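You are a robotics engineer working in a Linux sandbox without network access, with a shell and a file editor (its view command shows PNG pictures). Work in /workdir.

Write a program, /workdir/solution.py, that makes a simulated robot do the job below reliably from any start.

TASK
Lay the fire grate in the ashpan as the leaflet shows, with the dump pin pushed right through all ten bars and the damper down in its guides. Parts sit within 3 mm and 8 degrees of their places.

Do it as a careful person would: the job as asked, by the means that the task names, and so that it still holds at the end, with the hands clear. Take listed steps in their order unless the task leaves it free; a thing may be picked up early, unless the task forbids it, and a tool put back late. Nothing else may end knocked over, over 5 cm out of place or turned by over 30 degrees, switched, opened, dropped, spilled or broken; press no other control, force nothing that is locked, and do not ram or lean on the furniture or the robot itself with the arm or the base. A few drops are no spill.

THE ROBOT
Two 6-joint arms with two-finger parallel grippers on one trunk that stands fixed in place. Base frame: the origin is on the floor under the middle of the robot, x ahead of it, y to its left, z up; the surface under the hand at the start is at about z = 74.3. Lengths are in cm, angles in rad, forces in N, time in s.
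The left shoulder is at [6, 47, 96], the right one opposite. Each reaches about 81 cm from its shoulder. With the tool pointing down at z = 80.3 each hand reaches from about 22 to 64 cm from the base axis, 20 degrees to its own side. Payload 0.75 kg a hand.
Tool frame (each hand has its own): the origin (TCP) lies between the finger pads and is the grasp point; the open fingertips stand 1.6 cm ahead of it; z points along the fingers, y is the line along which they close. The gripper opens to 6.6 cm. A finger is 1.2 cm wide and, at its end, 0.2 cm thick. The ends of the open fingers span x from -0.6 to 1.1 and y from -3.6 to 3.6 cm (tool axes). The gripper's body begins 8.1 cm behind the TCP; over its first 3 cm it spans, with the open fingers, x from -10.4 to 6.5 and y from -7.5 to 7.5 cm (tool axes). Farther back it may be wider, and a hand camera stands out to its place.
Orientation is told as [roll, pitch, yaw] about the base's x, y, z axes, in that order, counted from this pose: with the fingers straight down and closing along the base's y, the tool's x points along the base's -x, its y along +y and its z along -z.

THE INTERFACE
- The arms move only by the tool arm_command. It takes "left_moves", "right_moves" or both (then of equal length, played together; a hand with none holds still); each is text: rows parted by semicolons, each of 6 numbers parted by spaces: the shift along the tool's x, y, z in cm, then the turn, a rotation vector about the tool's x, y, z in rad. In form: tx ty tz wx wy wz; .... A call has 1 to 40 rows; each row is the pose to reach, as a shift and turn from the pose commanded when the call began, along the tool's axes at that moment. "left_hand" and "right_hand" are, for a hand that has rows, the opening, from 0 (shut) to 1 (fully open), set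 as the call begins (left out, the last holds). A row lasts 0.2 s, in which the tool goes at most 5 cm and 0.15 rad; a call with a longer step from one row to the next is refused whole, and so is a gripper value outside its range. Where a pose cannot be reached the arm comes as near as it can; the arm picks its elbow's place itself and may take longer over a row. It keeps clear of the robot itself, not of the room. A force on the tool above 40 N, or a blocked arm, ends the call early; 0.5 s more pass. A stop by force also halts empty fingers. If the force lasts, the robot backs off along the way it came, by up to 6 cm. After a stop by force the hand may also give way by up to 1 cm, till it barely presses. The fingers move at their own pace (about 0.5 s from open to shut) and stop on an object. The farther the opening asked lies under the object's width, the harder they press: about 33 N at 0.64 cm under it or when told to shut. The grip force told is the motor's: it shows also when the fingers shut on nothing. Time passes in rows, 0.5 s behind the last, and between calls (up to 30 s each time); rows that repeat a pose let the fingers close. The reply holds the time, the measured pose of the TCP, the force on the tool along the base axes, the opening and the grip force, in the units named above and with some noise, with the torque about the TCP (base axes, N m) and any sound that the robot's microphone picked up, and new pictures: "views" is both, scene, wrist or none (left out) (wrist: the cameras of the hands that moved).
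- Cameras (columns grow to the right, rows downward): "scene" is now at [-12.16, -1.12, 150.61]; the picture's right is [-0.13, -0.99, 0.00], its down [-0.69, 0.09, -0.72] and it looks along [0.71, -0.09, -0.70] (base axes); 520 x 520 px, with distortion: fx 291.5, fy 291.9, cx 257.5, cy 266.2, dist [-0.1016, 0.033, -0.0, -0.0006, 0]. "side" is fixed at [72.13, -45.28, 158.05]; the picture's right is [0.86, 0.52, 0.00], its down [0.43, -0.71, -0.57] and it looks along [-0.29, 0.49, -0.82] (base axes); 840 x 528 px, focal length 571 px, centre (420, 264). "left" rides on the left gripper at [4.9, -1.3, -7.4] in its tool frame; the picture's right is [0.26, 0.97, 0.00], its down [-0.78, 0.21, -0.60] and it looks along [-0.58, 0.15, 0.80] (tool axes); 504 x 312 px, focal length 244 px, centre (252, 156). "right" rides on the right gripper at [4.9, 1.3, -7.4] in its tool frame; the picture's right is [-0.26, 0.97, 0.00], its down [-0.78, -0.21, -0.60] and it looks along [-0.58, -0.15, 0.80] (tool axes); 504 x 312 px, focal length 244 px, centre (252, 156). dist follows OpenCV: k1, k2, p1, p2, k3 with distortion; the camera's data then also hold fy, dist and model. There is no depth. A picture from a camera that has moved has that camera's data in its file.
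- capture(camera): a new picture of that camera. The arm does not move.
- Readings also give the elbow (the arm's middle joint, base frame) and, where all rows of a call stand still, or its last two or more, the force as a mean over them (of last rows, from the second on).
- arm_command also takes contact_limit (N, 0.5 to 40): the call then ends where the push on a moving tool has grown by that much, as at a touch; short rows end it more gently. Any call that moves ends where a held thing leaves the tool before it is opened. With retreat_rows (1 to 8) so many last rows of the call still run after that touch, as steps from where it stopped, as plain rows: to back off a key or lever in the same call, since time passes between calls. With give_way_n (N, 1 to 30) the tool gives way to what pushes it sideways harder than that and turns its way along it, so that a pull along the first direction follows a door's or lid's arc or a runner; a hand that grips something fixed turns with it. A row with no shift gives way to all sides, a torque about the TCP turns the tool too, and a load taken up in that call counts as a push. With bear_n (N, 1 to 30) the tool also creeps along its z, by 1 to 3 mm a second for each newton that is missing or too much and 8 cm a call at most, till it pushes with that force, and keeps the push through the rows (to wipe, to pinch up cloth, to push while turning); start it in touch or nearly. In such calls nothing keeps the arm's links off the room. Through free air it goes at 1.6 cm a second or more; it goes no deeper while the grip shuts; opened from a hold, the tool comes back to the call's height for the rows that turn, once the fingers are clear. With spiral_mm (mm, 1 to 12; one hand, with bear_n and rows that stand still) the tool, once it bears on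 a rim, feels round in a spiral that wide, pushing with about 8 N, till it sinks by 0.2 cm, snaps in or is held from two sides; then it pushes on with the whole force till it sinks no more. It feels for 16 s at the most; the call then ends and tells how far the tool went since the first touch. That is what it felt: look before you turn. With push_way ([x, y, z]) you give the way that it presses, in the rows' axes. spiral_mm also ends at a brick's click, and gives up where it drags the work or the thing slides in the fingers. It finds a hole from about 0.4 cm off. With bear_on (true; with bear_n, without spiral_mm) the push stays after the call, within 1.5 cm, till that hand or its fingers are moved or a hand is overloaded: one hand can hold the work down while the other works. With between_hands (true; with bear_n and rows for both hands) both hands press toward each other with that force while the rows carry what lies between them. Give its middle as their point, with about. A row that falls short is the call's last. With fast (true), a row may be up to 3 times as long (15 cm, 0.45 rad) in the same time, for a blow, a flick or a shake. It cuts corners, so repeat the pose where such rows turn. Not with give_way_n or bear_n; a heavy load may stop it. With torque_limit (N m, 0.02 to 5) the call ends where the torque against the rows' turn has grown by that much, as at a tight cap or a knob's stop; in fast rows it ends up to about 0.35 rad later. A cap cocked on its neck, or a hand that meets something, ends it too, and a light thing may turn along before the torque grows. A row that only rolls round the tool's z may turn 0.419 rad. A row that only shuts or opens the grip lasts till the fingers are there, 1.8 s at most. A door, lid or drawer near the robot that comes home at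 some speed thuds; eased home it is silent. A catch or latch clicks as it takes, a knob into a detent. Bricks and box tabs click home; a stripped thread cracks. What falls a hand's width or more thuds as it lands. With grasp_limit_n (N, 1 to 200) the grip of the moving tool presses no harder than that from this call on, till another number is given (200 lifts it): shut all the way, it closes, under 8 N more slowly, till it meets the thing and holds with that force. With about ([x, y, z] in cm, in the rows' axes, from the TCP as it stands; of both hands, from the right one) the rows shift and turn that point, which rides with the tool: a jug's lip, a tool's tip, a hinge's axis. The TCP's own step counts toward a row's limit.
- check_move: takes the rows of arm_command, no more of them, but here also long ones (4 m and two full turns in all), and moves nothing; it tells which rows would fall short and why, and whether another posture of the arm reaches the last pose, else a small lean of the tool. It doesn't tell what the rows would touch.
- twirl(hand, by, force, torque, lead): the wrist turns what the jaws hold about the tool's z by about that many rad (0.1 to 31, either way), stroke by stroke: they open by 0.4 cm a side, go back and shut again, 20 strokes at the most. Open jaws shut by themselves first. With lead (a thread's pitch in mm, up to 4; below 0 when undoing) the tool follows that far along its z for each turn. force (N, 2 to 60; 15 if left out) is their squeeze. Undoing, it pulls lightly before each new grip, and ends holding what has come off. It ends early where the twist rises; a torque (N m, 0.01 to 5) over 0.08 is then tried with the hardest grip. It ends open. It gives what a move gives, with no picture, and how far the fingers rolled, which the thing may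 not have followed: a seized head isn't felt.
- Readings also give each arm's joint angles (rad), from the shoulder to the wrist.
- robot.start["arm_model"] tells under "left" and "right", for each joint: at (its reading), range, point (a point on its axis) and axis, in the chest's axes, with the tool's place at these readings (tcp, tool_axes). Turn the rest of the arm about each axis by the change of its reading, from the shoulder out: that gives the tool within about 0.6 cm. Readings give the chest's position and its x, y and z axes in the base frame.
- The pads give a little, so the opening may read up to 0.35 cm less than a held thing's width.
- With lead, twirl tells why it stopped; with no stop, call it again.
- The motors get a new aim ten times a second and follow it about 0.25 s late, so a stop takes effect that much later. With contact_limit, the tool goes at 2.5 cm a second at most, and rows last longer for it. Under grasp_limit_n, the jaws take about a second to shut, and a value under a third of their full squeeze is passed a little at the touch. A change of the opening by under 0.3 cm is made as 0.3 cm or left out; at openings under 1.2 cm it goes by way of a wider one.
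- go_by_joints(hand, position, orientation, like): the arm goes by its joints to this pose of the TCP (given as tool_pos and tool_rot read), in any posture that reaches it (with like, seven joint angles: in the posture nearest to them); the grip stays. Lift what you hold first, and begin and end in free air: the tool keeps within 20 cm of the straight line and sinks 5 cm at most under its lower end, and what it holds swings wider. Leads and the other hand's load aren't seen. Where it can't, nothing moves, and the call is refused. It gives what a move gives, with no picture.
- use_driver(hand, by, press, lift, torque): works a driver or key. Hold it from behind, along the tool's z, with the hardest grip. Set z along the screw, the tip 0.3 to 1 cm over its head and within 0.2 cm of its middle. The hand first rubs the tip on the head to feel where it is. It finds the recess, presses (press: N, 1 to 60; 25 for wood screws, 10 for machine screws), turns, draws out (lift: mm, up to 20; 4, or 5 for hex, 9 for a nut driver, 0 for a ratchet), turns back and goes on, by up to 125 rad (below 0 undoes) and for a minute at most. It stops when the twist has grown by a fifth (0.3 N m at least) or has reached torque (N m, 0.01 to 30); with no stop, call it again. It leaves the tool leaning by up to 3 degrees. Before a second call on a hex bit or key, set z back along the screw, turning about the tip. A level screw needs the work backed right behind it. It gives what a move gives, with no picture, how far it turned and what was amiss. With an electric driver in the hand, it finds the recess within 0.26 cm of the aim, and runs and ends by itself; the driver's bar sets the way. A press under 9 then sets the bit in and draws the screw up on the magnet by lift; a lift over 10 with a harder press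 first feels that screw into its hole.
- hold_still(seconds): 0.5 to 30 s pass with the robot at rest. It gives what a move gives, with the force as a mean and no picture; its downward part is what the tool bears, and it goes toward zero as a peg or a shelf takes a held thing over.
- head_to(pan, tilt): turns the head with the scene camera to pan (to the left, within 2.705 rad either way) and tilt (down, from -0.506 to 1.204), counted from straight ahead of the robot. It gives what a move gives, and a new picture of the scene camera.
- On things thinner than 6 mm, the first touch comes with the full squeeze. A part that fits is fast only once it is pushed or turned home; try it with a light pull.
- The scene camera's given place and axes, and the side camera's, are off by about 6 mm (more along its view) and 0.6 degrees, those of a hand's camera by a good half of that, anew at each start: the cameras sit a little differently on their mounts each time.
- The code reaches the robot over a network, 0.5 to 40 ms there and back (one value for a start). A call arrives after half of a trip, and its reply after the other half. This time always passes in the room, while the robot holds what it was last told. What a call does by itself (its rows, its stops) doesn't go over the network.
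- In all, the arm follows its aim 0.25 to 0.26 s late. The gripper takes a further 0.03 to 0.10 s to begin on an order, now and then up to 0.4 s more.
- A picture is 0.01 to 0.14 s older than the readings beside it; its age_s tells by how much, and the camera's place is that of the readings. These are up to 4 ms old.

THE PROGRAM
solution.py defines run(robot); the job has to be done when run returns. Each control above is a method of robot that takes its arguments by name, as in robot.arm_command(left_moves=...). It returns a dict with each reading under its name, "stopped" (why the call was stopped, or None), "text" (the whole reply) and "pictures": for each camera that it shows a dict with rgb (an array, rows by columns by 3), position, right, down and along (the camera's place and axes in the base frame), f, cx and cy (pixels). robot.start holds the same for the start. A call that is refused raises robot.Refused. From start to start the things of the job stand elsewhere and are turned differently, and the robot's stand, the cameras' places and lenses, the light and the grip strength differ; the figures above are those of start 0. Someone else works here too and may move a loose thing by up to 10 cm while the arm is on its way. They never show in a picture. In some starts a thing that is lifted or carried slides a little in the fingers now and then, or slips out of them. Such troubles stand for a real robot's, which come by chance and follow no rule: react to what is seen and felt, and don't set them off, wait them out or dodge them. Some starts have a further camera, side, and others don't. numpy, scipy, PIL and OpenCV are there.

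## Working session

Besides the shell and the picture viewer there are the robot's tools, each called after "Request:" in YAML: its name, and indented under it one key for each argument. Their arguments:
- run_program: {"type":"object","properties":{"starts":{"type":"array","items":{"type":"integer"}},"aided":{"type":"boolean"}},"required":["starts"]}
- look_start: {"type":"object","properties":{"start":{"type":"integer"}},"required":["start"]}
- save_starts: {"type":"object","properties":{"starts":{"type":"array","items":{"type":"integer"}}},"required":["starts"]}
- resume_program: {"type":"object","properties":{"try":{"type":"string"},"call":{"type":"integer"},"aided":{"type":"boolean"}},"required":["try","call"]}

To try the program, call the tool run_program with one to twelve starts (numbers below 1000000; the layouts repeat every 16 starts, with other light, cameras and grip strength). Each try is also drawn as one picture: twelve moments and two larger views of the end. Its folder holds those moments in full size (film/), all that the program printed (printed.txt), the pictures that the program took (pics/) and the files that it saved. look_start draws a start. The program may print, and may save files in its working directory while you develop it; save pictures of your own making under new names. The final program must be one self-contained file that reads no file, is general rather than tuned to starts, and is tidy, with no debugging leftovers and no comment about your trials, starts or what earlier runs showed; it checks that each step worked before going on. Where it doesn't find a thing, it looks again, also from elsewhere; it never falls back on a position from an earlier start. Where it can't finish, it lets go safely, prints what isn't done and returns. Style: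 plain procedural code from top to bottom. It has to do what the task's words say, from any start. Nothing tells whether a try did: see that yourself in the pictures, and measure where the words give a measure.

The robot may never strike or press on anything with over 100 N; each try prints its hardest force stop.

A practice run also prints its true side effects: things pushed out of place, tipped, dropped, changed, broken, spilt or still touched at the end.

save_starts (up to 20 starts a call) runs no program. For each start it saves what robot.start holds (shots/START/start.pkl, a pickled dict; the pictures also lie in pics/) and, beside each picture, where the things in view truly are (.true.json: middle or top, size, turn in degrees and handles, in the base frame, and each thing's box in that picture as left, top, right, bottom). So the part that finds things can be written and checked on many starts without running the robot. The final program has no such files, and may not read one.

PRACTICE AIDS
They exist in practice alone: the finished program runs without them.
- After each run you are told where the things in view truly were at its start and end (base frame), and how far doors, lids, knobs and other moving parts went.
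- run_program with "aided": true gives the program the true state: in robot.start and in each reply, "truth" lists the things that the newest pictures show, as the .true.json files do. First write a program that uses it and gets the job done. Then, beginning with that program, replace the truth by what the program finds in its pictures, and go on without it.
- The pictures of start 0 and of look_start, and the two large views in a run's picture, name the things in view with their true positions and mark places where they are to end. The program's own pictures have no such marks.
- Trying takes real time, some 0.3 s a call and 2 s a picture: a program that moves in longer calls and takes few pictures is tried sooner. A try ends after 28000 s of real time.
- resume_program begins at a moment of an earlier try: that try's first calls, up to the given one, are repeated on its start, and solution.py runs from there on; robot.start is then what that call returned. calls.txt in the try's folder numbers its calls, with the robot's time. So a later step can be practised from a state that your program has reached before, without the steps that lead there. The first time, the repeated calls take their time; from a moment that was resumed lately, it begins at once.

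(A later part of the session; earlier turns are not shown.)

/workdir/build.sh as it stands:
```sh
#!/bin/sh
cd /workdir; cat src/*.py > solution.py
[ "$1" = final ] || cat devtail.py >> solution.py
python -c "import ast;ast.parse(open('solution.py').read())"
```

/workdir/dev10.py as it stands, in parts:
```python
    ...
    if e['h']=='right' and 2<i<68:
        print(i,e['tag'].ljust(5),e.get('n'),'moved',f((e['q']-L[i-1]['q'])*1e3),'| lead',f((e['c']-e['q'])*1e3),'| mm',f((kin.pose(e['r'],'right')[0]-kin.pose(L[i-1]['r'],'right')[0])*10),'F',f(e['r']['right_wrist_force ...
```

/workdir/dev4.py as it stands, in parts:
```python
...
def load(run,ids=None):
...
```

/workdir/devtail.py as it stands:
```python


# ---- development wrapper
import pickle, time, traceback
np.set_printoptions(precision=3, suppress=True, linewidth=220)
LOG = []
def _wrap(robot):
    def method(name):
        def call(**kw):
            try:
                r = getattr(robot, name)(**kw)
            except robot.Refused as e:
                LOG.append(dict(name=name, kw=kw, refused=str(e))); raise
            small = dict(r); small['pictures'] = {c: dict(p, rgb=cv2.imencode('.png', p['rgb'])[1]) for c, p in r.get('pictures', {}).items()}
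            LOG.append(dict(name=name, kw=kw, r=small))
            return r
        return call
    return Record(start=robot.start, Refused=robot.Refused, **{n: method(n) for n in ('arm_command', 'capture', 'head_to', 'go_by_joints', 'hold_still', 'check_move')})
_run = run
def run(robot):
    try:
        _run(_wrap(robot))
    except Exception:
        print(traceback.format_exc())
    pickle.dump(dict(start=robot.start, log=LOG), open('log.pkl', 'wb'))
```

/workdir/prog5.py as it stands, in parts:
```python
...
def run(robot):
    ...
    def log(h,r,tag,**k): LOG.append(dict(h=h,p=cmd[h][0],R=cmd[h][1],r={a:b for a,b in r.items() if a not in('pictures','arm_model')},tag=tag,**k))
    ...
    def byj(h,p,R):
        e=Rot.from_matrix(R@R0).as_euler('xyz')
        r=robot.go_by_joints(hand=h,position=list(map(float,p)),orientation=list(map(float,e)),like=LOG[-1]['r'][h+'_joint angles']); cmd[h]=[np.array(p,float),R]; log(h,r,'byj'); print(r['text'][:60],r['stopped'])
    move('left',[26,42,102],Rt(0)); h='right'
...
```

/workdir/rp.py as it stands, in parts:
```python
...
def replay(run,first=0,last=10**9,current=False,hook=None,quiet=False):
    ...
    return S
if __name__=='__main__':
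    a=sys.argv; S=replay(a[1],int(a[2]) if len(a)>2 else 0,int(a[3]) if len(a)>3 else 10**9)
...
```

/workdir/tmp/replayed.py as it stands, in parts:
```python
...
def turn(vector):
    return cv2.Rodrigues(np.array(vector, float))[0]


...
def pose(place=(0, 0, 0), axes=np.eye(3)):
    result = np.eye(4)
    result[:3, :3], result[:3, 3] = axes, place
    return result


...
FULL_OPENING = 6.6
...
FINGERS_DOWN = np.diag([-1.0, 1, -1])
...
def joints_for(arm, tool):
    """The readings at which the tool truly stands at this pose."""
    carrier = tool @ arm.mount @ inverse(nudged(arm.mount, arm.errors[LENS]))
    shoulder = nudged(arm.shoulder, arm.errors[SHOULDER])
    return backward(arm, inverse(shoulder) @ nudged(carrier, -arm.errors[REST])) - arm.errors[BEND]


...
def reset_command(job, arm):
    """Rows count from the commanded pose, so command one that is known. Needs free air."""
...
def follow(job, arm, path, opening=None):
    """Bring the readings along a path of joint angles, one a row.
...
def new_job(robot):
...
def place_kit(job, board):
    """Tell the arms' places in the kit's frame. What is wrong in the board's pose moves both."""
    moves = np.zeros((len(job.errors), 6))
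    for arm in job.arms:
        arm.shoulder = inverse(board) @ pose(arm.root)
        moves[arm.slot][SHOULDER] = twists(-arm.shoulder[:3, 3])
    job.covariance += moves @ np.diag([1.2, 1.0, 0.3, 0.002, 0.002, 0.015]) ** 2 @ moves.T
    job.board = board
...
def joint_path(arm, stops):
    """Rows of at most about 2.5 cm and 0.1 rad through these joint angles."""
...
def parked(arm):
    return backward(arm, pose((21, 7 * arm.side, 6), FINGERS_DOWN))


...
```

View /workdir/tmp/m.png

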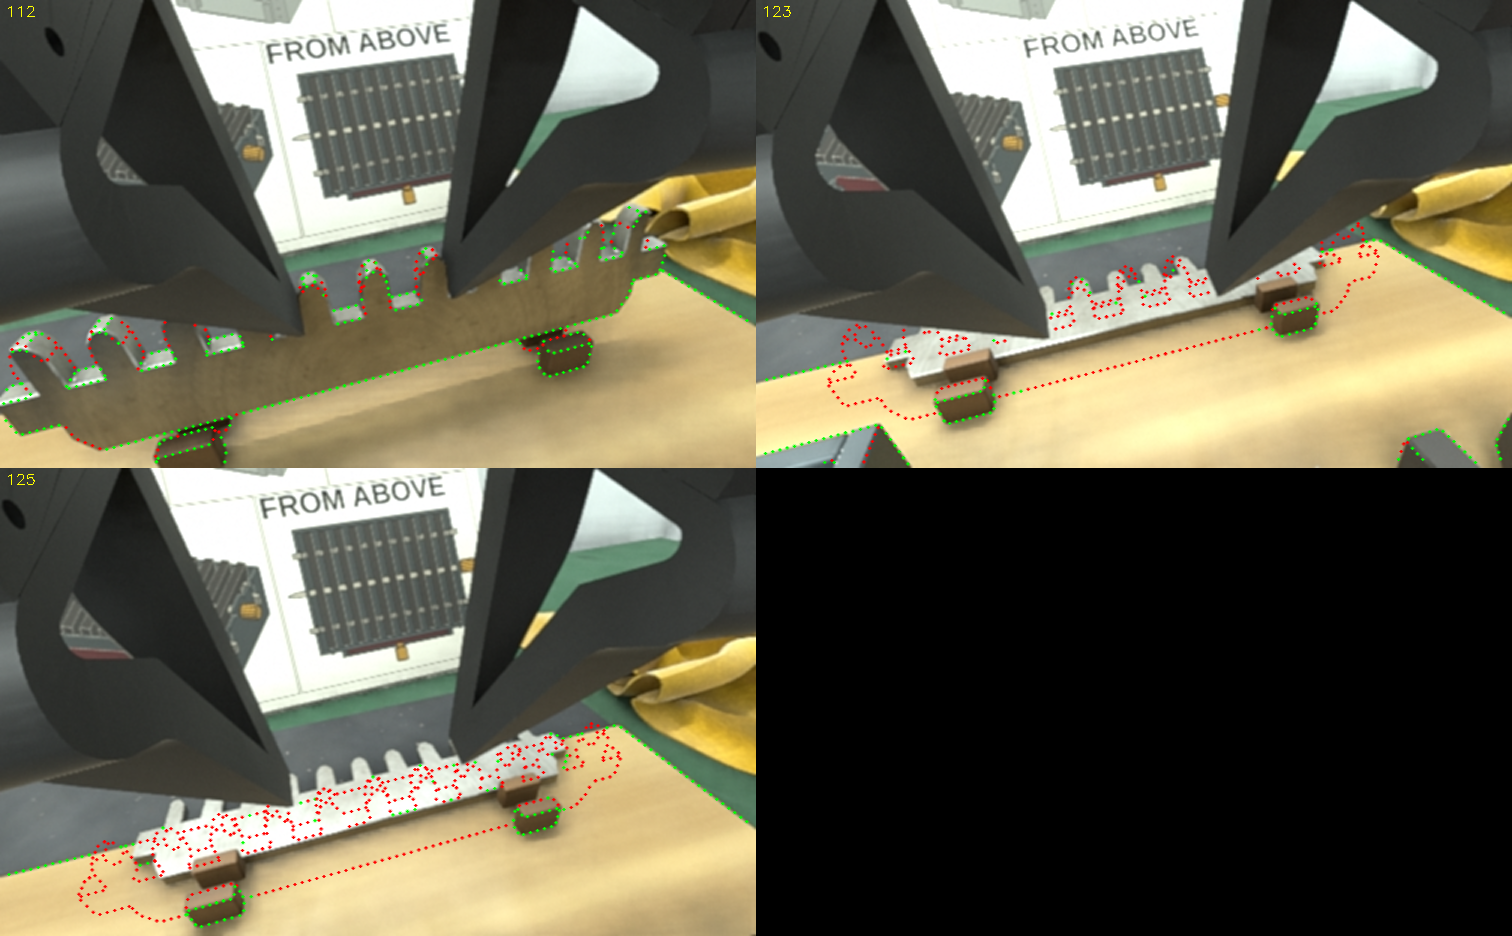

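```bash
cd /workdir && cat > t4.py <<'EOF'
from rp import *
def moves(run):
    rows=[]
    def hook(S,view):
        if not hasattr(S,'p'):
            S.p=1; G=S.G; se=G['send']
            def send(job,arm,commands,opening=None):
                c0,j0=arm.command.copy(),arm.joints.copy(); ok=se(job,arm,commands,opening); r=S.L[S.n-1]['r']
                T,J,_=G['forward'](arm,arm.joints); F=np.array(r[arm.name+'_wrist_force']); M=np.array(r[arm.name+'_ft_torque'])
                w=np.r_[F/100,M+np.cross(T[:3,3]/100,F)]
                rows.append(dict(n=S.n-1,h=arm.name,c0=c0,j0=j0,c=arm.command.copy(),j=arm.joints.copy(),tau=J.T@w,ok=ok,held=any(t.on is arm for t in job.things),cmds=np.array(commands),J=J,T=T,q=np.array(r[arm.name+'_joint angles'])[[0,1,3,4,5,6]])); return ok
            G['send']=send
    S=replay(run,10**9,quiet=True,hook=hook); return rows
if __name__=='__main__':
    R=moves('009_start13'); pickle.dump(R,open('tmp/moves.pkl','wb'))
    R=[r for r in R if r['n']<120]
    lead=np.array([r['c']-r['j'] for r in R])*1e3; tau=np.array([r['tau'] for r in R])
    for k in range(6):
        a=np.polyfit(tau[:,k],lead[:,k],1); print(k,a,np.std(lead[:,k]),np.std(lead[:,k]-np.polyval(a,tau[:,k])),np.percentile(tau[:,k],[5,25,50,75,95]))
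    for r in R[:62]: print(r['n'],' | '.join('%4.0f %4.0f %3.0f %5.2f'%x for x in zip((r['c']-r['c0'])*1e3,(r['j']-r['j0'])*1e3,(r['c']-r['j'])*1e3,r['tau'])))
EOF
python t4.py | tail -n +10
```

```text
0 [ 0.273 -0.157] 2.095382107249859 2.0735766384317973 [-1.734 -1.249 -0.727  0.233  1.51 ]
1 [ -3.201 -18.66 ] 21.68746598470348 19.64245314766015 [-3.605 -0.483  0.786  2.914  6.416]
2 [-1.255 -5.122] 8.284617026052947 5.956261307832393 [-5.882 -1.47   3.543  5.561  8.025]
3 [-3.838 -1.217] 4.324896835027677 4.141312725543666 [-0.34  -0.089  0.118  0.42   0.636]
4 [ 0.126 -2.683] 5.657051168301336 5.641581574878458 [-5.047 -0.569  2.569  4.034  5.239]
5 [1.629 0.386] 4.3440133663053 4.342901240474686 [-0.077 -0.05  -0.005  0.042  0.1  ]
15  178  176  -0 -1.75 |  716  683  -6  0.16 | -860 -836 -17  4.92 | -702 -698   2  0.39 |   22   29 -10  3.95 | 1660 1661  -5  0.06
17  -16  -14  -2 -0.55 |   51   51  -6  1.11 |  -49  -51 -14  5.32 |   10   17  -4  0.49 |  -15  -18  -7  3.86 |  -20  -25  -1 -0.04
19   -6   -5  -2 -1.90 |   41   44  -9  0.53 |  -34  -37 -12  5.09 |  -18  -22  -1  0.40 |   -4   -6  -5  3.88 |   12   10   1  0.06
20    0   -1  -1 -0.23 |    0   -0  -9 -0.54 |    0   -0 -11  2.52 |    0   -1   0  0.27 |    0   -2  -3  2.31 |    0    1  -0  0.05
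22    0   -1  -0 -0.23 | -110  -53 -66  7.54 |  -16  -21  -6  4.65 |   43   49  -6  0.69 |   79   82  -7  0.71 |  -60  -64   5 -0.04
27  -34  -32  -3 -1.26 |  123   71 -14  4.09 | -157 -146 -17  8.05 |  164  159  -1  0.44 |  129  120   2  5.22 | -147 -142  -0 -0.06
28    0   -0  -3 -0.19 |    3    0 -11  0.05 |    0   -0 -16  1.56 |    0    0  -1  0.04 |    0   -0   2  1.45 |    0   -0  -0 -0.03
29    0   -1  -2 -1.68 |    3    5 -13  4.43 |    0    1 -17  8.23 |    0    1  -2  0.40 |    0    0   2  5.27 |    0    0  -1  0.00
31    0    0  -2 -1.60 |    5    3 -11  4.41 |   -8   -2 -23  7.95 |    3   -2   3  0.43 |    2    0   4  5.14 |   -3    2  -5  0.02
32    0   -1  -2 -1.03 |   21   24 -14  2.31 |    0   -9 -14  6.15 |   -8   -1  -4  0.46 |  -31  -17 -10  4.75 |   12    4   3  0.03
33    0   -0  -2  0.10 |    0    0 -14 -0.43 |    0    1 -14 -0.20 |    0   -0  -4 -0.03 |    0   -1  -9  0.02 |    0    0   3 -0.03
34   15   10   4  1.23 | -124  -85 -54 -0.92 |   66   49   3 -6.52 |    0   -2  -2 -0.36 |   30   21  -0 -5.43 |    6    7   2 -0.07
36   38   39   2  1.23 |  -44  -43 -54  0.14 |  181  173  11 -5.39 | -181 -171 -11 -0.34 | -178 -165 -14 -3.87 |  180  174   8  0.06
38  -14   -8  -3 -1.50 |   87   43 -10  0.57 |  -44  -22 -11  5.04 |   -9  -16  -5  0.52 |  -15  -20  -9  3.97 |    2   13  -3  0.12
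40   -9   -9  -3 -1.39 |   41   41 -10  1.11 |  -43  -46  -8  5.63 |   11    5   2  0.39 |   -3   -4  -8  3.97 |  -22  -23  -3 -0.06
41    0   -1  -3 -0.84 |    0    0 -10 -0.26 |    0   -1  -7  3.20 |    0    1   0 -0.01 |    0   -1  -7  2.92 |    0    0  -3 -0.11
43    0   -1  -2 -0.07 | -108  -61 -58  7.66 |  -18   -5 -21  4.72 |   37   43  -6  0.68 |   81   72   2  0.72 |  -51  -54   0 -0.05
48  -29  -29  -1 -0.78 |  133   93 -17  3.02 | -146 -159  -8  5.80 |  135  133  -4  0.35 |  110  116  -4  3.84 | -123 -124   1 -0.01
49    0   -0  -1  0.86 |    2    2 -17 -2.48 |    0   -1  -7 -3.15 |   11    6   2 -0.31 |    7    3   0 -1.56 |   -8   -2  -4 -0.07
50    0    0  -2 -1.11 |    0    1 -17  4.16 |    0    2  -9  7.99 |    6    6   2  0.49 |    6   11  -5  5.21 |   -7   -4  -7 -0.03
51    0   -0  -1 -1.22 |    0   -1 -17  3.22 |   -5    2 -15  5.66 |    0    2   0  0.19 |    0   -3  -2  3.78 |   -4   -8  -3 -0.02
52    0   -0  -1 -1.12 |    0    3 -19  3.63 |   -5  -15  -5  7.09 |    0    2  -2  0.37 |    0    8 -10  4.80 |    0   -4   1 -0.03
53    0    0  -1  0.44 |    6   -0 -13 -2.08 |    0    5 -10 -2.75 |    0   -2  -1 -0.09 |    0  -11   1 -1.36 |    7    5   3  0.03
54    0   -0  -1 -0.39 |    0   -0 -13 -0.55 |    0    1 -11 -0.11 |    0   -1   0 -0.00 |    8   -1  10 -0.06 |    0    7  -4  0.06
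56    5    2   2  1.05 |  -48   -5 -56 -0.37 |   35   24  -1 -6.49 |  -13  -12  -1 -0.26 |  -25  -11  -4 -5.32 |   12    6   2  0.04
57    0    0   2  0.81 |    0   -1 -55  2.55 |    0    1  -2 -1.35 |    0    2  -3 -0.02 |   -9   -2 -11 -1.98 |    0   -0   3 -0.08
58    0   -0   2  1.13 |    0   -1 -54  1.18 |    0    1  -2 -3.57 |    0    1  -4  0.09 |   -9  -13  -6 -3.38 |    0   -0   3  0.05
59    0    2   1  0.29 |   64   21 -11 -3.57 |    0    4  -6 -3.21 |   -6  -10   1 -0.34 |  -14  -23   2 -1.02 |    9   15  -4  0.03
60    0    0   0  0.15 |    0   -1 -10 -0.49 |    0    2  -8 -1.04 |    0   -0   1 -0.03 |    0   -2   4 -0.62 |    0   -1  -2 -0.00
61   15   14   1  1.54 | -127  -85 -52 -0.88 |   71   62   2 -6.57 |    0    0   1 -0.32 |   27   34  -2 -5.46 |    5    4  -1 -0.07
63   28   29   0  0.89 |  -35  -34 -53  0.55 |  133  130   5 -4.79 | -166 -165  -1 -0.34 | -160 -151 -11 -3.54 |  171  172  -3  0.05
65  -14  -11  -3 -1.25 |   87   40  -6  0.79 |  -47  -26 -16  5.32 |   -2   -2   0  0.34 |  -13  -16  -8  4.09 |  -13  -11  -4 -0.05
67   -7   -9  -1 -1.13 |   45   42  -3 -0.35 |  -42  -46 -12  5.09 |    0    4  -4  0.32 |   -5   -3 -10  4.27 |    0  -10   6 -0.07
68    0   -2   1 -0.18 |    4    4  -4 -3.54 |    0   -9  -3  0.75 |   11    7   0 -0.09 |    0   -1 -10  1.98 |    0   -1   7 -0.12
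69    0    0   0 -0.61 |    0    0  -4 -2.57 |    0   -1  -2  1.19 |   14    8   6 -0.10 |   21    6   5  1.54 |  -18   -7  -4 -0.05
70    0   -1   2 -0.17 |    3   -0  -1 -4.75 |    0    0  -2 -2.59 |    0    7  -1 -0.47 |    5    0   9 -0.60 |    0   -9   5 -0.00
71    0    3  -2 -1.71 |    2    2  -0 -2.17 |    0   -4   2  2.94 |    0   -2   1 -0.09 |    4   15  -1  2.82 |    0    6  -1 -0.06
72    0    0  -2 -0.24 |    3    0   3 -3.63 |    0    0   2  0.32 |   -9    0  -9 -0.03 |    0    0  -1  1.38 |   10    0  10  0.00
73    0    0  -2 -0.84 |    3    2   4 -2.94 |    0   -2   5  2.26 |   -7   -5 -11  0.24 |    0    1  -2  2.55 |    5    3  11  0.08
74    0    1  -3 -0.20 |    0    1   3 -5.56 |    0   -1   6 -2.55 |    0   -8  -3 -0.17 |    0    1  -3  0.02 |    0    9   3  0.16
76    0   -1  -2  0.26 | -107  -39 -65  7.61 |  -33  -17 -10  4.57 |   31   37  -9  0.77 |   76   75  -2  0.59 |  -47  -47   3 -0.04
81  -32  -31  -3 -1.24 |  120   65  -9  5.17 | -156 -141 -25  8.85 |  153  141   3  0.56 |  130  121   8  5.74 | -141 -135  -3 -0.03
82    0   -0  -2 -1.20 |    8   13 -15  4.40 |   -5  -17 -14  8.44 |    8    8   2  0.38 |    0    9  -1  5.76 |    0   -3   0 -0.09
83    0    0  -2 -0.88 |    0    1 -15  3.99 |    0   -4 -10  7.71 |    5    7   0  0.44 |    0    6  -7  5.26 |   -7   -1  -6 -0.02
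85    0   -2  -0 -0.86 |    2    1 -14  2.60 |   17   14  -7  5.57 |  -11   -4  -7  0.54 |   -9  -16  -0  3.78 |    0   -4  -1  0.13
86    0    0  -1 -0.67 |    0    2 -16  3.23 |    0   -5  -2  6.13 |    0    0  -7  0.45 |    0    6  -6  4.05 |    7    0   5  0.00
87    0   -0  -0 -0.83 |    0    2 -18  1.69 |    0   -0  -2  3.57 |    0   -8   1  0.24 |   -2   -1  -8  2.58 |    3   10  -2  0.01
88    5    2   3 -0.97 |    0   -0 -18 -0.10 |    0    1  -3  1.50 |    0    3  -2 -0.11 |   -3   -4  -7  1.73 |    0   -2   1  0.04
89    4    5   3  0.03 |    0    1 -19 -1.59 |    0    1  -4 -1.51 |  -16  -11  -6 -0.08 |    0   -7  -1 -0.48 |    8    7   2  0.05
90    0    0   3 -1.42 |    0   -0 -18  1.88 |    0    2  -5  4.04 |    0   -1  -4  0.14 |    5    1   3  2.74 |    0    2  -0  0.07
91    0    0   3 -1.65 |    0    0 -18  2.51 |    0    0  -6  4.16 |    0   -0  -4  0.10 |    0   -0   3  2.60 |    0    0  -0  0.09
92   -9   -5  -1 -0.99 |   20   13 -11  1.13 |    0    6 -12  3.52 |   17   10   2 -0.02 |  -20  -17  -0  2.75 |  -10   -4  -6 -0.01
93    0    0  -1  0.30 |    0   -1 -10 -0.47 |    0    1 -13 -0.78 |    0   -3   5  0.05 |    0   -1   0 -0.45 |    0    0  -6  0.04
94   16   11   5  1.30 | -125  -78 -57 -0.25 |   73   48  12 -5.98 |    0   10  -4 -0.30 |   29   31  -2 -5.52 |   13   -1   7 -0.07
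96   45   46   3 -0.27 |  -61 -114  -4 -2.39 |  262  280  -6 -0.76 | -210 -211  -3 -0.06 | -236 -235  -3  0.40 |  218  224   1  0.10
98  -15  -13   2 -1.46 |   55   59  -8  1.08 |  -68  -66  -8  5.78 |    0   10 -13  0.34 |   -2    1  -6  4.12 |  -18  -30  13 -0.07
100   -5   -4   1 -1.70 |   35   35  -8  0.78 |  -22  -11 -19  5.55 |  -11  -20  -4  0.50 |  -14  -21   2  4.21 |   21   29   6  0.07
101    0   -1   1 -1.69 |    0    1  -9  1.43 |   -6   -6 -20  5.53 |    0   -0  -4  0.40 |    0   -0   2  3.99 |  -12   -6   0  0.01
102    0   -0   1 -1.11 |    0    2 -11  0.18 |    0   -4 -16  4.86 |    0   -5   1  0.29 |    0   -1   3  3.43 |    0    4  -4 -0.07
104    0   -1   3 -0.27 | -106  -59 -59  7.44 |  -19  -14 -21  4.72 |   40   47  -6  0.72 |   80   76   7  0.79 |  -51  -55   0 -0.01
109  -16  -11  -2 -1.49 |  104   56 -10  3.76 |  -74  -74 -22  7.97 |   81   77  -2  0.58 |   40   41   6  4.91 |  -78  -73  -4 -0.01
110   -1   -3  -1 -1.39 |    5   11 -16  3.29 |    0  -10 -11  7.56 |    0    2  -4  0.55 |    0    8  -2  4.78 |    0   -5   1 -0.01
```

```bash
cd /workdir && cat prog5.py dev10.py; python - <<'EOF'
import pickle
D=pickle.load(open('runs/009_start13/log.pkl','rb')); L=D['log']
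for n in (52,53,70,72,87): print(n,L[n]['kw'],'\n   ',L[n]['r']['text'][:300].replace('\n',' | '))
EOF
```

```text
import pickle
LOG=[]
def run(robot):
    rng=np.random.default_rng(1)
    cmd={h:list(pose(robot.start,h)) for h in('left','right')}
    def log(h,r,tag,**k): LOG.append(dict(h=h,p=cmd[h][0],R=cmd[h][1],r={a:b for a,b in r.items() if a not in('pictures','arm_model')},tag=tag,**k))
    log('right',robot.start,'start')
    def move(h,p,R,n=None,hold=0,tag=''):
        p=np.array(p,float)
        p0,Rc=cmd[h]; d=Rc.T@(p-p0); w=lg(Rc.T@R)
        n=n or max(1,int(np.ceil(max(np.linalg.norm(d)/3,np.linalg.norm(w)/0.12))))
        if max(ik(h,p0+(p-p0)*t,Rc@rv(w*t))[1] for t in np.linspace(0,1,10))>60.0: print('far',p); return
        rows=[np.r_[d,w]*(i+1)/n for i in range(n)]+[np.r_[d,w]]*hold
        r=robot.arm_command(**{h+'_moves':';'.join(' '.join('%.5f'%v for v in x) for x in rows)})
        cmd[h]=[p,R]; log(h,r,tag,n=n,hold=hold)
        if r['stopped'] or [k for k in r if 'reach' in k]: print(len(LOG)-1,h,p,r['stopped'])
    def Rt(yaw,pitch=0,roll=0): return rv([0,0,yaw])@rpy([roll,-pitch,0])
    def byj(h,p,R):
        e=Rot.from_matrix(R@R0).as_euler('xyz')
        r=robot.go_by_joints(hand=h,position=list(map(float,p)),orientation=list(map(float,e)),like=LOG[-1]['r'][h+'_joint angles']); cmd[h]=[np.array(p,float),R]; log(h,r,'byj'); print(r['text'][:60],r['stopped'])
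    move('left',[26,42,102],Rt(0)); h='right'
    move(h,[40,-20,95],Rt(0)); byj(h,[40,-20,95],Rt(0))
    for k,(p,e) in enumerate([((44,-2,90),(0,.45)),((44,-24,86),(0,.45)),((56,-14,88),(0,.6)),((32,-14,88),(1.57,0)),((38,-8,90),(0,.1))]):
        p=np.array(p,float); R=Rt(*e); move(h,p,R,hold=3,tag='goto')
        for i in range(24):
            a=rng.choice([.3,.6,1.2]); move(h,p+rng.normal(size=3)*a*.6,R@rv(rng.normal(size=3)*a*.02),n=int(rng.choice([1,3,6])),hold=2,tag='rand')
            if i%6==0: move(h,*cmd[h],hold=8,tag='hold')
        if k<2:
            for i in range(8):
                o=rng.normal(size=3)*.15; move(h,p+o+[0,0,3],R,tag='up'); move(h,p+o,R,n=(2,8)[i%2],hold=2,tag='down')
            move(h,p+[0,0,4],R,tag='up')
            for i in range(16): move(h,p+[0,0,3-i*.3],R,n=1,hold=1,tag='steps')
    pickle.dump(LOG,open('log.pkl','wb'))
import pickle,numpy as np,kin,sys
f=lambda a:' '.join('%5.1f'%x for x in a)
def loadq(run):
    L=pickle.load(open(f'runs/{run}/log.pkl','rb')); h='right'
    for e in L:
        e['q']=kin.ik(h,*kin.pose(e['r'],h))[0]; e['c']=kin.ik(h,e['p'],e['R'])[0]
    return L
if __name__=='__main__':
  L=loadq('007_start13')
  for i,e in enumerate(L):
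    if e['h']=='right' and 2<i<68:
        print(i,e['tag'].ljust(5),e.get('n'),'moved',f((e['q']-L[i-1]['q'])*1e3),'| lead',f((e['c']-e['q'])*1e3),'| mm',f((kin.pose(e['r'],'right')[0]-kin.pose(L[i-1]['r'],'right')[0])*10),'F',f(e['r']['right_wrist_force']))
52 {'right_moves': '-0.16423 0.07645 -0.11301 -0.00262 -0.00386 0.00120; -0.16423 0.07645 -0.11301 -0.00262 -0.00386 0.00120; -0.16423 0.07645 -0.11301 -0.00262 -0.00386 0.00120'} 
    t: 90.5 | left_tool_pos: [26.82, 40.16, 102.27] | left_tool_rot: [-0.009, -0.021, 0.003] | left_wrist_force: [2.7, -0.1, 0.1] | left_mean force: [1.53, -0.41, 0.21] | left_ft_torque: [0.0, 0.04, 0.02] | left_opening: 6.6 | left_finger_force: 0.0 | left_joint angles: [0.316, -0.473, 0.0, 2.15, 0.002, 1.442, 0.319] | l
53 {'right_moves': '0.23068 -0.05098 0.33937 0.00352 0.00514 0.00567; 0.23068 -0.05098 0.33937 0.00352 0.00514 0.00567; 0.23068 -0.05098 0.33937 0.00352 0.00514 0.00567'} 
    t: 91.7 | left_tool_pos: [26.82, 40.16, 102.27] | left_tool_rot: [-0.009, -0.021, 0.003] | left_wrist_force: [0.7, -0.8, -0.2] | left_mean force: [1.31, -0.15, 0.4] | left_ft_torque: [0.03, -0.01, 0.03] | left_opening: 6.6 | left_finger_force: 0.1 | left_joint angles: [0.316, -0.473, 0.0, 2.15, 0.002, 1.442, 0.319]
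70 {'right_moves': '0.17115 -0.10339 0.13119 0.00532 0.00487 -0.00088; 0.17115 -0.10339 0.13119 0.00532 0.00487 -0.00088; 0.17115 -0.10339 0.13119 0.00532 0.00487 -0.00088'} 
    t: 111.5 | left_tool_pos: [26.81, 40.16, 102.29] | left_tool_rot: [-0.009, -0.023, 0.003] | left_wrist_force: [0.7, -0.6, 0.5] | left_mean force: [0.68, -0.33, -0.31] | left_ft_torque: [0.02, -0.01, 0.01] | left_opening: 6.6 | left_finger_force: 0.1 | left_joint angles: [0.316, -0.473, 0.0, 2.15, 0.002, 1.442, 0.31
72 {'right_moves': '0.01227 -0.10274 0.13655 0.00534 -0.00318 0.00267; 0.01227 -0.10274 0.13655 0.00534 -0.00318 0.00267; 0.01227 -0.10274 0.13655 0.00534 -0.00318 0.00267'} 
    t: 113.8 | left_tool_pos: [26.81, 40.16, 102.29] | left_tool_rot: [-0.009, -0.023, 0.003] | left_wrist_force: [0.4, -2.0, -0.2] | left_mean force: [0.55, -0.48, -0.01] | left_ft_torque: [-0.01, -0.02, 0.01] | left_opening: 6.6 | left_finger_force: 0.0 | left_joint angles: [0.316, -0.473, 0.0, 2.15, 0.002, 1.442, 0.
87 {'right_moves': '-0.03521 0.03488 -0.00006 -0.00175 -0.00176 0.00298; -0.03521 0.03488 -0.00006 -0.00175 -0.00176 0.00298; -0.03521 0.03488 -0.00006 -0.00175 -0.00176 0.00298'} 
    t: 136.2 | left_tool_pos: [26.81, 40.16, 102.3] | left_tool_rot: [-0.009, -0.023, 0.003] | left_wrist_force: [0.3, 0.0, 1.0] | left_mean force: [0.53, 0.08, 0.02] | left_ft_torque: [0.01, 0.01, 0.02] | left_opening: 6.6 | left_finger_force: 0.0 | left_joint angles: [0.316, -0.475, 0.0, 2.15, 0.002, 1.442, 0.318] | le
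```

```bash
cd /workdir && cat > src/z_run.py <<'EOF'
def run(robot):
    job = new_job(robot)
    place_kit(job, pose((46, 0, 75.5)))
    rng = np.random.default_rng(0)
    for arm in job.arms:
        reset_command(job, arm)
    for arm in job.arms:
        follow(job, arm, joint_path(arm, [arm.joints, parked(arm)]), FULL_OPENING)
    arm = job.arms[0]
    P = joints_for(arm, pose((4, -6, 16), turn(-0.45 * Y) @ FINGERS_DOWN))
    follow(job, arm, joint_path(arm, [arm.joints, P]))
    out = []
    def go(tag, rows):
        send(job, arm, [P + np.array(r) * 1e-3 for r in rows]); out.append((tag, (arm.command - P) * 1e3, (arm.joints - P) * 1e3))
    d = np.array([15, -70, 40, 25, 25, 25.])
    for k in range(6):
        go("A0", [d / 2, d, d]); go("A", [d / 2, d / 4, 0 * d, 0 * d, 0 * d])
    for k in range(8):
        e = d + rng.normal(size=6) * 40
        go("B0", [e / 2, e, e]); go("B", [d, d, d / 2, d / 4, 0 * d, 0 * d, 0 * d])
    for k in range(6):
        go("C", [0 * d + [0, 0, 0, 0, 0.05 * (k % 2), 0]] * 3)
    for j in (4, 3, 5, 2):
        for v in [4, 8, 12, 16, 20, 24, 20, 16, 12, 8, 4, 0]:
            go("E%d" % j, [np.eye(6)[j] * v * (1.5 if j == 2 else 1)] * 3)
    for k in range(8):
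        e = rng.normal(size=6) * 25
        go("D0", [e / 2, e, e]); go("D", [np.array([4, 0, 16, 9, 11, 9]) * s * a for a in (1.3, 1, 0.75, 0.5) for s in (1, -1)] + [0 * d] * 2)
    pickle.dump(out, open("out.pkl", "wb"))
EOF
./build.sh
```

```text
(no output)
```

Request:
run_program:
  starts: [13]
  aided: true

```text
start 13: the program ran to its end; ended at 37 s after 23 calls; force stops 0; side effects: none; picture: runs/010_start13/film.png
truly, at the start (base frame, cm): notched bearer middle [58.5, 13.5, 77.4], turned -90.0 degrees; notched bearer middle [58.5, -13.5, 77.4], turned -90.0 degrees; fire bar middle [46.0, 12.8, 76.7], turned -90.0 degrees; fire bar middle [46.0, 15.7, 76.7], turned -90.0 degrees; fire bar middle [46.0, 18.6, 76.7], turned -90.0 degrees; fire bar middle [46.0, 21.5, 76.7], turned -90.0 degrees; fire bar middle [46.0, 24.4, 76.7], turned -90.0 degrees; fire bar middle [46.0, -12.8, 76.7], turned -90.0 degrees; fire bar middle [46.0, -15.7, 76.7], turned -90.0 degrees; fire bar middle [46.0, -18.6, 76.7], turned -90.0 degrees; fire bar middle [46.0, -21.5, 76.7], turned -90.0 degrees; fire bar middle [46.0, -24.4, 76.7], turned -90.0 degrees; damper middle [33.4, -15.0, 77.7], turned -90.0 degrees; dump pin middle [33.4, 13.5, 77.2], turned 0.0 degrees; ashpan middle [45.6, 0.0, 79.0], turned -90.0 degrees; grate kit board middle [46.0, 0.0, 75.9], turned -90.0 degrees
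truly, at the end (base frame, cm): notched bearer middle [58.5, 13.5, 77.4], turned -90.0 degrees; notched bearer middle [58.5, -13.5, 77.4], turned -90.0 degrees; fire bar middle [46.0, 12.8, 76.7], turned -90.0 degrees; fire bar middle [46.0, 15.7, 76.7], turned -90.0 degrees; fire bar middle [46.0, 18.6, 76.7], turned -90.0 degrees; fire bar middle [46.0, 21.5, 76.7], turned -90.0 degrees; fire bar middle [46.0, 24.4, 76.7], turned -90.0 degrees; fire bar middle [46.0, -12.8, 76.7], turned -90.0 degrees; fire bar middle [46.0, -15.7, 76.7], turned -90.0 degrees; fire bar middle [46.0, -18.6, 76.7], turned -90.0 degrees; fire bar middle [46.0, -21.5, 76.7], turned -90.0 degrees; fire bar middle [46.0, -24.4, 76.7], turned -90.0 degrees; damper middle [33.4, -15.0, 77.7], turned -90.0 degrees; dump pin middle [33.4, 13.5, 77.2], turned 0.0 degrees; ashpan middle [45.6, 0.0, 79.0], turned -90.0 degrees; grate kit board middle [46.0, 0.0, 75.9], turned -90.0 degrees
Traceback (most recent call last):
  File "solution.py", line 1348, in run
    _run(_wrap(robot))
    ~~~~^^^^^^^^^^^^^^
  File "solution.py", line 1317, in run
    go("B0", [e / 2, e, e]); go("B", [d, d, d / 2, d / 4, 0 * d, 0 * d, 0 * d])
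                             ~~^^^^^^^^^^^^^^^^^^^^^^^^^^^^^^^^^^^^^^^^^^^^^^^^
  File "solution.py", line 1311, in go
    send(job, arm, [P + np.array(r) * 1e-3 for r in rows]); out.append((tag, (arm.command - P) * 1e3, (arm.joints - P) * 1e3))
    ~~~~^^^^^^^^^^^^^^^^^^^^^^^^^^^^^^^^^^^^^^^^^^^^^^^^^^
  File "solution.py", line 358, in send
    reply = job.robot.arm_command(**order)
  File "solution.py", line 1337, in call
    r = getattr(robot, name)(**kw)
Refused: row 1 steps farther than a row can; nothing moved
```

```bash
cd /workdir && python - <<'EOF'
import pickle,numpy as np
for t,c,q in pickle.load(open('runs/010_start13/out.pkl','rb')):
    if t[1:]!='0': print(t.ljust(3),' '.join('%5.1f'%v for v in q),'  lead',' '.join('%5.1f'%v for v in c-q), '%3.0f'%c.sum())
EOF
```

```text
Traceback (most recent call last):
  File "<stdin>", line 2, in <module>
FileNotFoundError: [Errno 2] No such file or directory: 'runs/010_start13/out.pkl'
```

```bash
cd /workdir && ls && wc -l src/*.py && cat src/a_math.py src/b_shapes.py
```

```text
build.sh
crop.py
dev1.py
dev10.py
dev2.py
dev3.py
dev4.py
dev5.py
dev6.py
dev7.py
dev8.py
dev9.py
dev_math.py
devfit.py
devmodel.py
devtail.py
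kin.py
lib.py
mont.py
mont2.py
pics
prog2.py
prog3.py
prog4.py
prog5.py
rp.py
runs
shots
solution.py
src
start0
sv.py
t1.py
t2.py
t3.py
t4.py
tmp
up.py
v4
   75 src/a_math.py
  163 src/b_shapes.py
  202 src/c_arms.py
  362 src/d_vision.py
   71 src/e_setup.py
  137 src/f_clear.py
  185 src/g_grips.py
  102 src/h_skills.py
   29 src/z_run.py
 1326 total
"""Lay the fire grate: two bearers, ten bars, the dump pin and the damper.

Every part has a model of convex solids. The hand cameras fit the models' edges to their
pictures, and one Kalman filter keeps the parts' places and the arms' errors. Places are told
in the kit's frame: from the middle of the board's top, x away from the robot, y left, z up.
"""
from itertools import product
from types import SimpleNamespace as Record

import cv2
import numpy as np
from scipy.linalg import block_diag
from scipy.spatial import ConvexHull
from scipy.spatial.transform import Rotation

# ---------------------------------------------------------------- poses (4 x 4, cm and rad)

X, Y, Z = np.eye(3)
BOTH = (-1, 1)


def turn(vector):
    return cv2.Rodrigues(np.array(vector, float))[0]


def turn_of(matrix):
    return Rotation.from_matrix(matrix).as_rotvec()


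def pose(place=(0, 0, 0), axes=np.eye(3)):
    result = np.eye(4)
    result[:3, :3], result[:3, 3] = axes, place
    return result


def turned(vector):
    return pose(axes=turn(vector))


def inverse(a):
    return pose(-a[:3, :3].T @ a[:3, 3], a[:3, :3].T)


def apply(a, points):
    return np.asarray(points, float) @ a[:3, :3].T + a[:3, 3]


def nudged(a, step):
    """The pose shifted, and turned about its own origin, along the outer axes."""
    return pose(a[:3, 3] + step[:3], turn(step[3:]) @ a[:3, :3])


def between(a, b):
    """The step that nudges pose a to pose b."""
    return np.r_[b[:3, 3] - a[:3, 3], turn_of(b[:3, :3] @ a[:3, :3].T)]


def raised(a, height):
    return pose(Z * height) @ a


def unit(v):
    return v / np.maximum(np.linalg.norm(v, axis=-1, keepdims=True), 1e-9)


def twists(point, axes=np.eye(3)):
    """What shifts along these axes, and turns about them through the point, do at the origin."""
    return np.block([[axes, np.cross(point, axes.T).T], [np.zeros((3, 3)), axes]])


def spread(shift, angle):
    """The covariance of a nudge with these standard deviations."""
    return np.diag(np.r_[np.ones(3) * shift, np.ones(3) * angle] ** 2)


# ---------------------------------------------------------------- shapes

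# Rough colours of upward and of upright faces. They only tell which way an edge's contrast goes.
COLOURS = dict(
    board=((235, 205, 140), (150, 125, 80)), holder=((140, 105, 75), (95, 70, 48)),
    pan=((150, 168, 172), (85, 98, 98)), bar=((125, 122, 118), (75, 72, 68)),
    bearer=((235, 235, 230), (140, 125, 85)), pin=((235, 235, 230), (210, 205, 195)),
    brass=((235, 190, 70), (200, 155, 45)), red=((190, 45, 40), (125, 22, 22)),
    robot=((60, 62, 62), (60, 62, 62)), mat=((95, 98, 104), (95, 98, 104)),
    table=((75, 125, 90), (75, 125, 90)), unknown=((115, 118, 115), (115, 118, 115)))
STUFF = {name: number for number, name in enumerate(COLOURS)}
PALETTE = np.array(list(COLOURS.values()), float)


def solid(points, stuff):
    """The convex hull of the points. An edge is its two ends and its two faces' normals."""
    hull = ConvexHull(np.array(points, float))
    corners = hull.points[hull.vertices]
    planes = hull.equations[np.unique(hull.equations.round(3) + 0.0, axis=0, return_index=True)[1]]
    on = np.abs(corners @ planes[:, :3].T + planes[:, 3]) < 2e-3
    edges = [(corners[i], corners[j], *planes[on[i] & on[j], :3][:2])
             for i in range(len(corners)) for j in range(i) if (on[i] & on[j]).sum() >= 2]
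    return Record(corners=corners, planes=planes, edges=np.array(edges), stuff=STUFF[stuff])


def box(xs, ys, zs, stuff):
    return solid(list(product(xs, ys, zs)), stuff)


def plate_yz(xs, outline, stuff):
    return solid([(x, y, z) for x in xs for y, z in outline], stuff)


def plate_xz(ys, outline, stuff):
    return solid([(x, y, z) for y in ys for x, z in outline], stuff)


def mirrored(outline, middle=0.0):
    return [(middle + side * across, up) for side in BOTH for across, up in outline]


def rod(axis, rings, stuff, through=(0, 0, 0)):
    round_it = [np.cos(a) * np.roll(axis, 1) + np.sin(a) * np.roll(axis, 2)
                for a in np.arange(12) * np.pi / 6]
    return solid([through + axis * along + radius * way
                  for along, radius in rings for way in round_it], stuff)


def shape_of(solids, spacing=0.4):
    def stacked(arrays):
        most = max(map(len, arrays))
        return np.array([np.vstack([a, np.repeat(a[:1], most - len(a), 0)]) for a in arrays])

    edges = np.vstack([s.edges for s in solids])
    corners = stacked([s.corners for s in solids])
    dots = np.vstack([np.linspace(a, b, 2 + int(np.linalg.norm(b - a) / spacing))
                      for a, b in edges[:, :2]])
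    return Record(planes=stacked([s.planes for s in solids]), corners=corners, edges=edges,
                  low=corners.min(1), high=corners.max(1), dots=np.unique(dots.round(3), axis=0),
                  middle=(dots.max(0) + dots.min(0)) / 2, half=(dots.max(0) - dots.min(0)) / 2,
                  stuff=np.array([s.stuff for s in solids]))


NOTCH_PITCH = 1.66
BAR_HOLDERS = [side * (12.8 + 2.9 * k) for side in BOTH for k in range(5)]


def board_solids():
    solids = [box((-16, 16), (-27, 27), (-1.2, 0), "board")]
    for end, side in product(BOTH, BOTH):
        solids += [box((3.52 * end, 4.48 * end), (y + 0.46 * side, y + 1.02 * side), (0, 0.76),
                       "holder") for y in BAR_HOLDERS]
        solids += [box((12.5 + 0.33 * side, 12.5 + 0.87 * side), (y + 5.24 * end, y + 6.76 * end),
                       (0, 1.08), "holder") for y in (-13.5, 13.5)]
        solids.append(box((-11.55 + 0.19 * side, -11.55 + 0.77 * side),
                          (-15 + 3.23 * end, -15 + 4.77 * end), (0, 1.6), "holder"))
        solids.append(box((-12.6 + 0.34 * side, -12.6 + 0.95 * side),
                          (12.75 + 5.68 * end, 12.75 + 6.82 * end), (0, 2), "holder"))
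    return solids + [box((-12.94, -12.26), (y - 0.57, y + 0.57), (0, 1.45), "holder")
                     for y in (6.5, 19)]


def pan_solids():
    solids = [box((-6.75, 6.75), (-9, 9), (0, 0.5), "pan"),
              box((-7.5, -6.75), (-6.08, 6.08), (0, 0.5), "pan"),
              box((6.36, 6.75), (-8.6, 8.6), (0.5, 6.18), "pan"),
              box((-6.75, -6.36), (-8.6, 8.6), (4.05, 6.18), "pan")]
    for end in BOTH:
        wall = (8.6 * end, 9 * end)
        solids += [box((-6.75, -6.36), (5.3 * end, 8.6 * end), (0.5, 4.05), "pan"),
                   box((-6.75, 6.75), wall, (0.5, 3.35), "pan"),
                   plate_xz(wall, mirrored([(3.64, 3.35), (3.64, 5.7), (3.46, 6.18)]), "pan"),
                   plate_xz(wall, mirrored([(1.4, 6.18), (1.4, 6.65), (1.05, 7)]), "pan"),
                   box((-7.5, -6.75), (6.08 * end, 6.6 * end), (0, 4.35), "pan"),
                   box((-7.5, -7.2), (5.42 * end, 6.08 * end), (0.5, 4), "pan")]
        corner = [(4.38, 3.35), (4.38, 5.7), (4.56, 6.18), (6.75, 6.18), (6.75, 3.35)]
        solids += [plate_xz(wall, [(side * x, z) for x, z in corner], "pan") for side in BOTH]
    return solids


def bearer_solids():
    faces = (-0.3, 0.3)
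    tooth = [(0.35, 0.5), (0.35, 1.4), (0.14, 1.9)]
    return [plate_yz(faces, mirrored([(8.08, -1.9), (8.48, -1.18), (8.48, -0.6)]), "bearer"),
            box(faces, (-9.5, 9.5), (-0.6, 0.5), "bearer"),
            *[plate_yz(faces, mirrored(tooth, k * NOTCH_PITCH), "bearer") for k in range(-5, 6)]]


def bar_solids():
    return [solid([(x, side * (0.37 + z / 15), z) for side in BOTH
                   for x, z in mirrored([(5.68, -1.2), (6.2, -0.36), (6.2, 1.2)])], "bar")]


def pin_solids():
    return [rod(Y, [(-10.9, 0.8), (-9.2, 0.8)], "brass"),
            rod(Y, [(-9.2, 0.24), (9.3, 0.24), (10.9, 0.05)], "pin")]


def damper_solids():
    return [plate_yz((-0.15, 0.15), mirrored([(5.6, -2.2), (6, -1.7), (6, 2.2)]), "red"),
            rod(X, [(-0.72, 0.76), (-2.23, 0.76)], "brass", 0.6 * Z),
            rod(X, [(-0.15, 0.35), (-0.72, 0.35)], "brass", 0.6 * Z)]


def finger_solids():
    """The finger on the tool's +y, shut."""
    def section(x, z):
        return [(x, 0.107 * (1.6 - z), z), (x, min(0.167 + 0.445 * (1.6 - z), 2.6), z)]

    wedge = [(x, 1.6 - d) for d in (0, 5.47, 6.9) for x in (0.78 + 0.2 * d, -0.22 - 0.369 * d)]
    root = [(1.8, -3.48), (2.58, -4.45), (2.73, -5.05), (2.1, -6.05), (2.1, -8), (-2, -8),
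            (-2.75, -5.3)]
    return [solid([p for x, z in outline for p in section(x, z)], "robot")
            for outline in (wedge, root)]


def hand_solids(side):
    """Rail, wrist, hand camera and the block opposite it, with a little to spare."""
    return [box((-2.7, 2.9), (-7.9, 7.9), (-10.9, -7.8), "robot"),
            box((-3.6, 3.6), (-3.6, 3.6), (-23, -10.9), "robot"),
            plate_xz((0.2 * side, 2.4 * side), [(2.9, -9.2), (2.9, -8.0), (5.4, -7.45), (6.8, -8.2),
                                                (5.8, -9.6)], "robot"),
            plate_xz((-2.5, 2.5), [(-3.6, -11.5), (-9.4, -9.9), (-10.8, -10.8), (-10.8, -12.6),
                                   (-7.4, -14.9), (-3.6, -13.8)], "robot")]


SHAPES = dict(board=shape_of(board_solids()), pan=shape_of(pan_solids()),
              bearer=shape_of(bearer_solids()), bar=shape_of(bar_solids()),
              pin=shape_of(pin_solids()), damper=shape_of(damper_solids()))
GROUND = shape_of([box((-17.5, 22), (-28, 28), (-1.5, -1.21), "mat"),
                   box((-19.5, 24), (-31, 31), (-4, -1.5), "table")], 1.0)
# Room that is left to what stands round the board, and to the robot's own stand.
SURROUNDINGS = shape_of([box((-19, 24), (30.3, 60), (-2, 6), "unknown"),
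                         box((-19, 24), (-60, -29.5), (-2, 2), "unknown"),
                         box((23, 40), (-60, 60), (-2, 30), "unknown")], 2.0)
STAND = shape_of([box((-20, 18), (-62, 62), (60, 83), "robot")], 2.0)
FINGERS = {side: shape_of([solid(s.corners * (1, side, 1), "robot") for s in finger_solids()])
           for side in BOTH}
HANDS = {side: shape_of(hand_solids(side), 1.0) for side in BOTH}
FOREARM = shape_of([box((-3.5, 3.5), (-3.5, 3.5), (-30, 2), "robot")], 2.0)
TIP = np.array([0.28, 0, 1.6])  # the middle of the fingertips in the tool's frame
```

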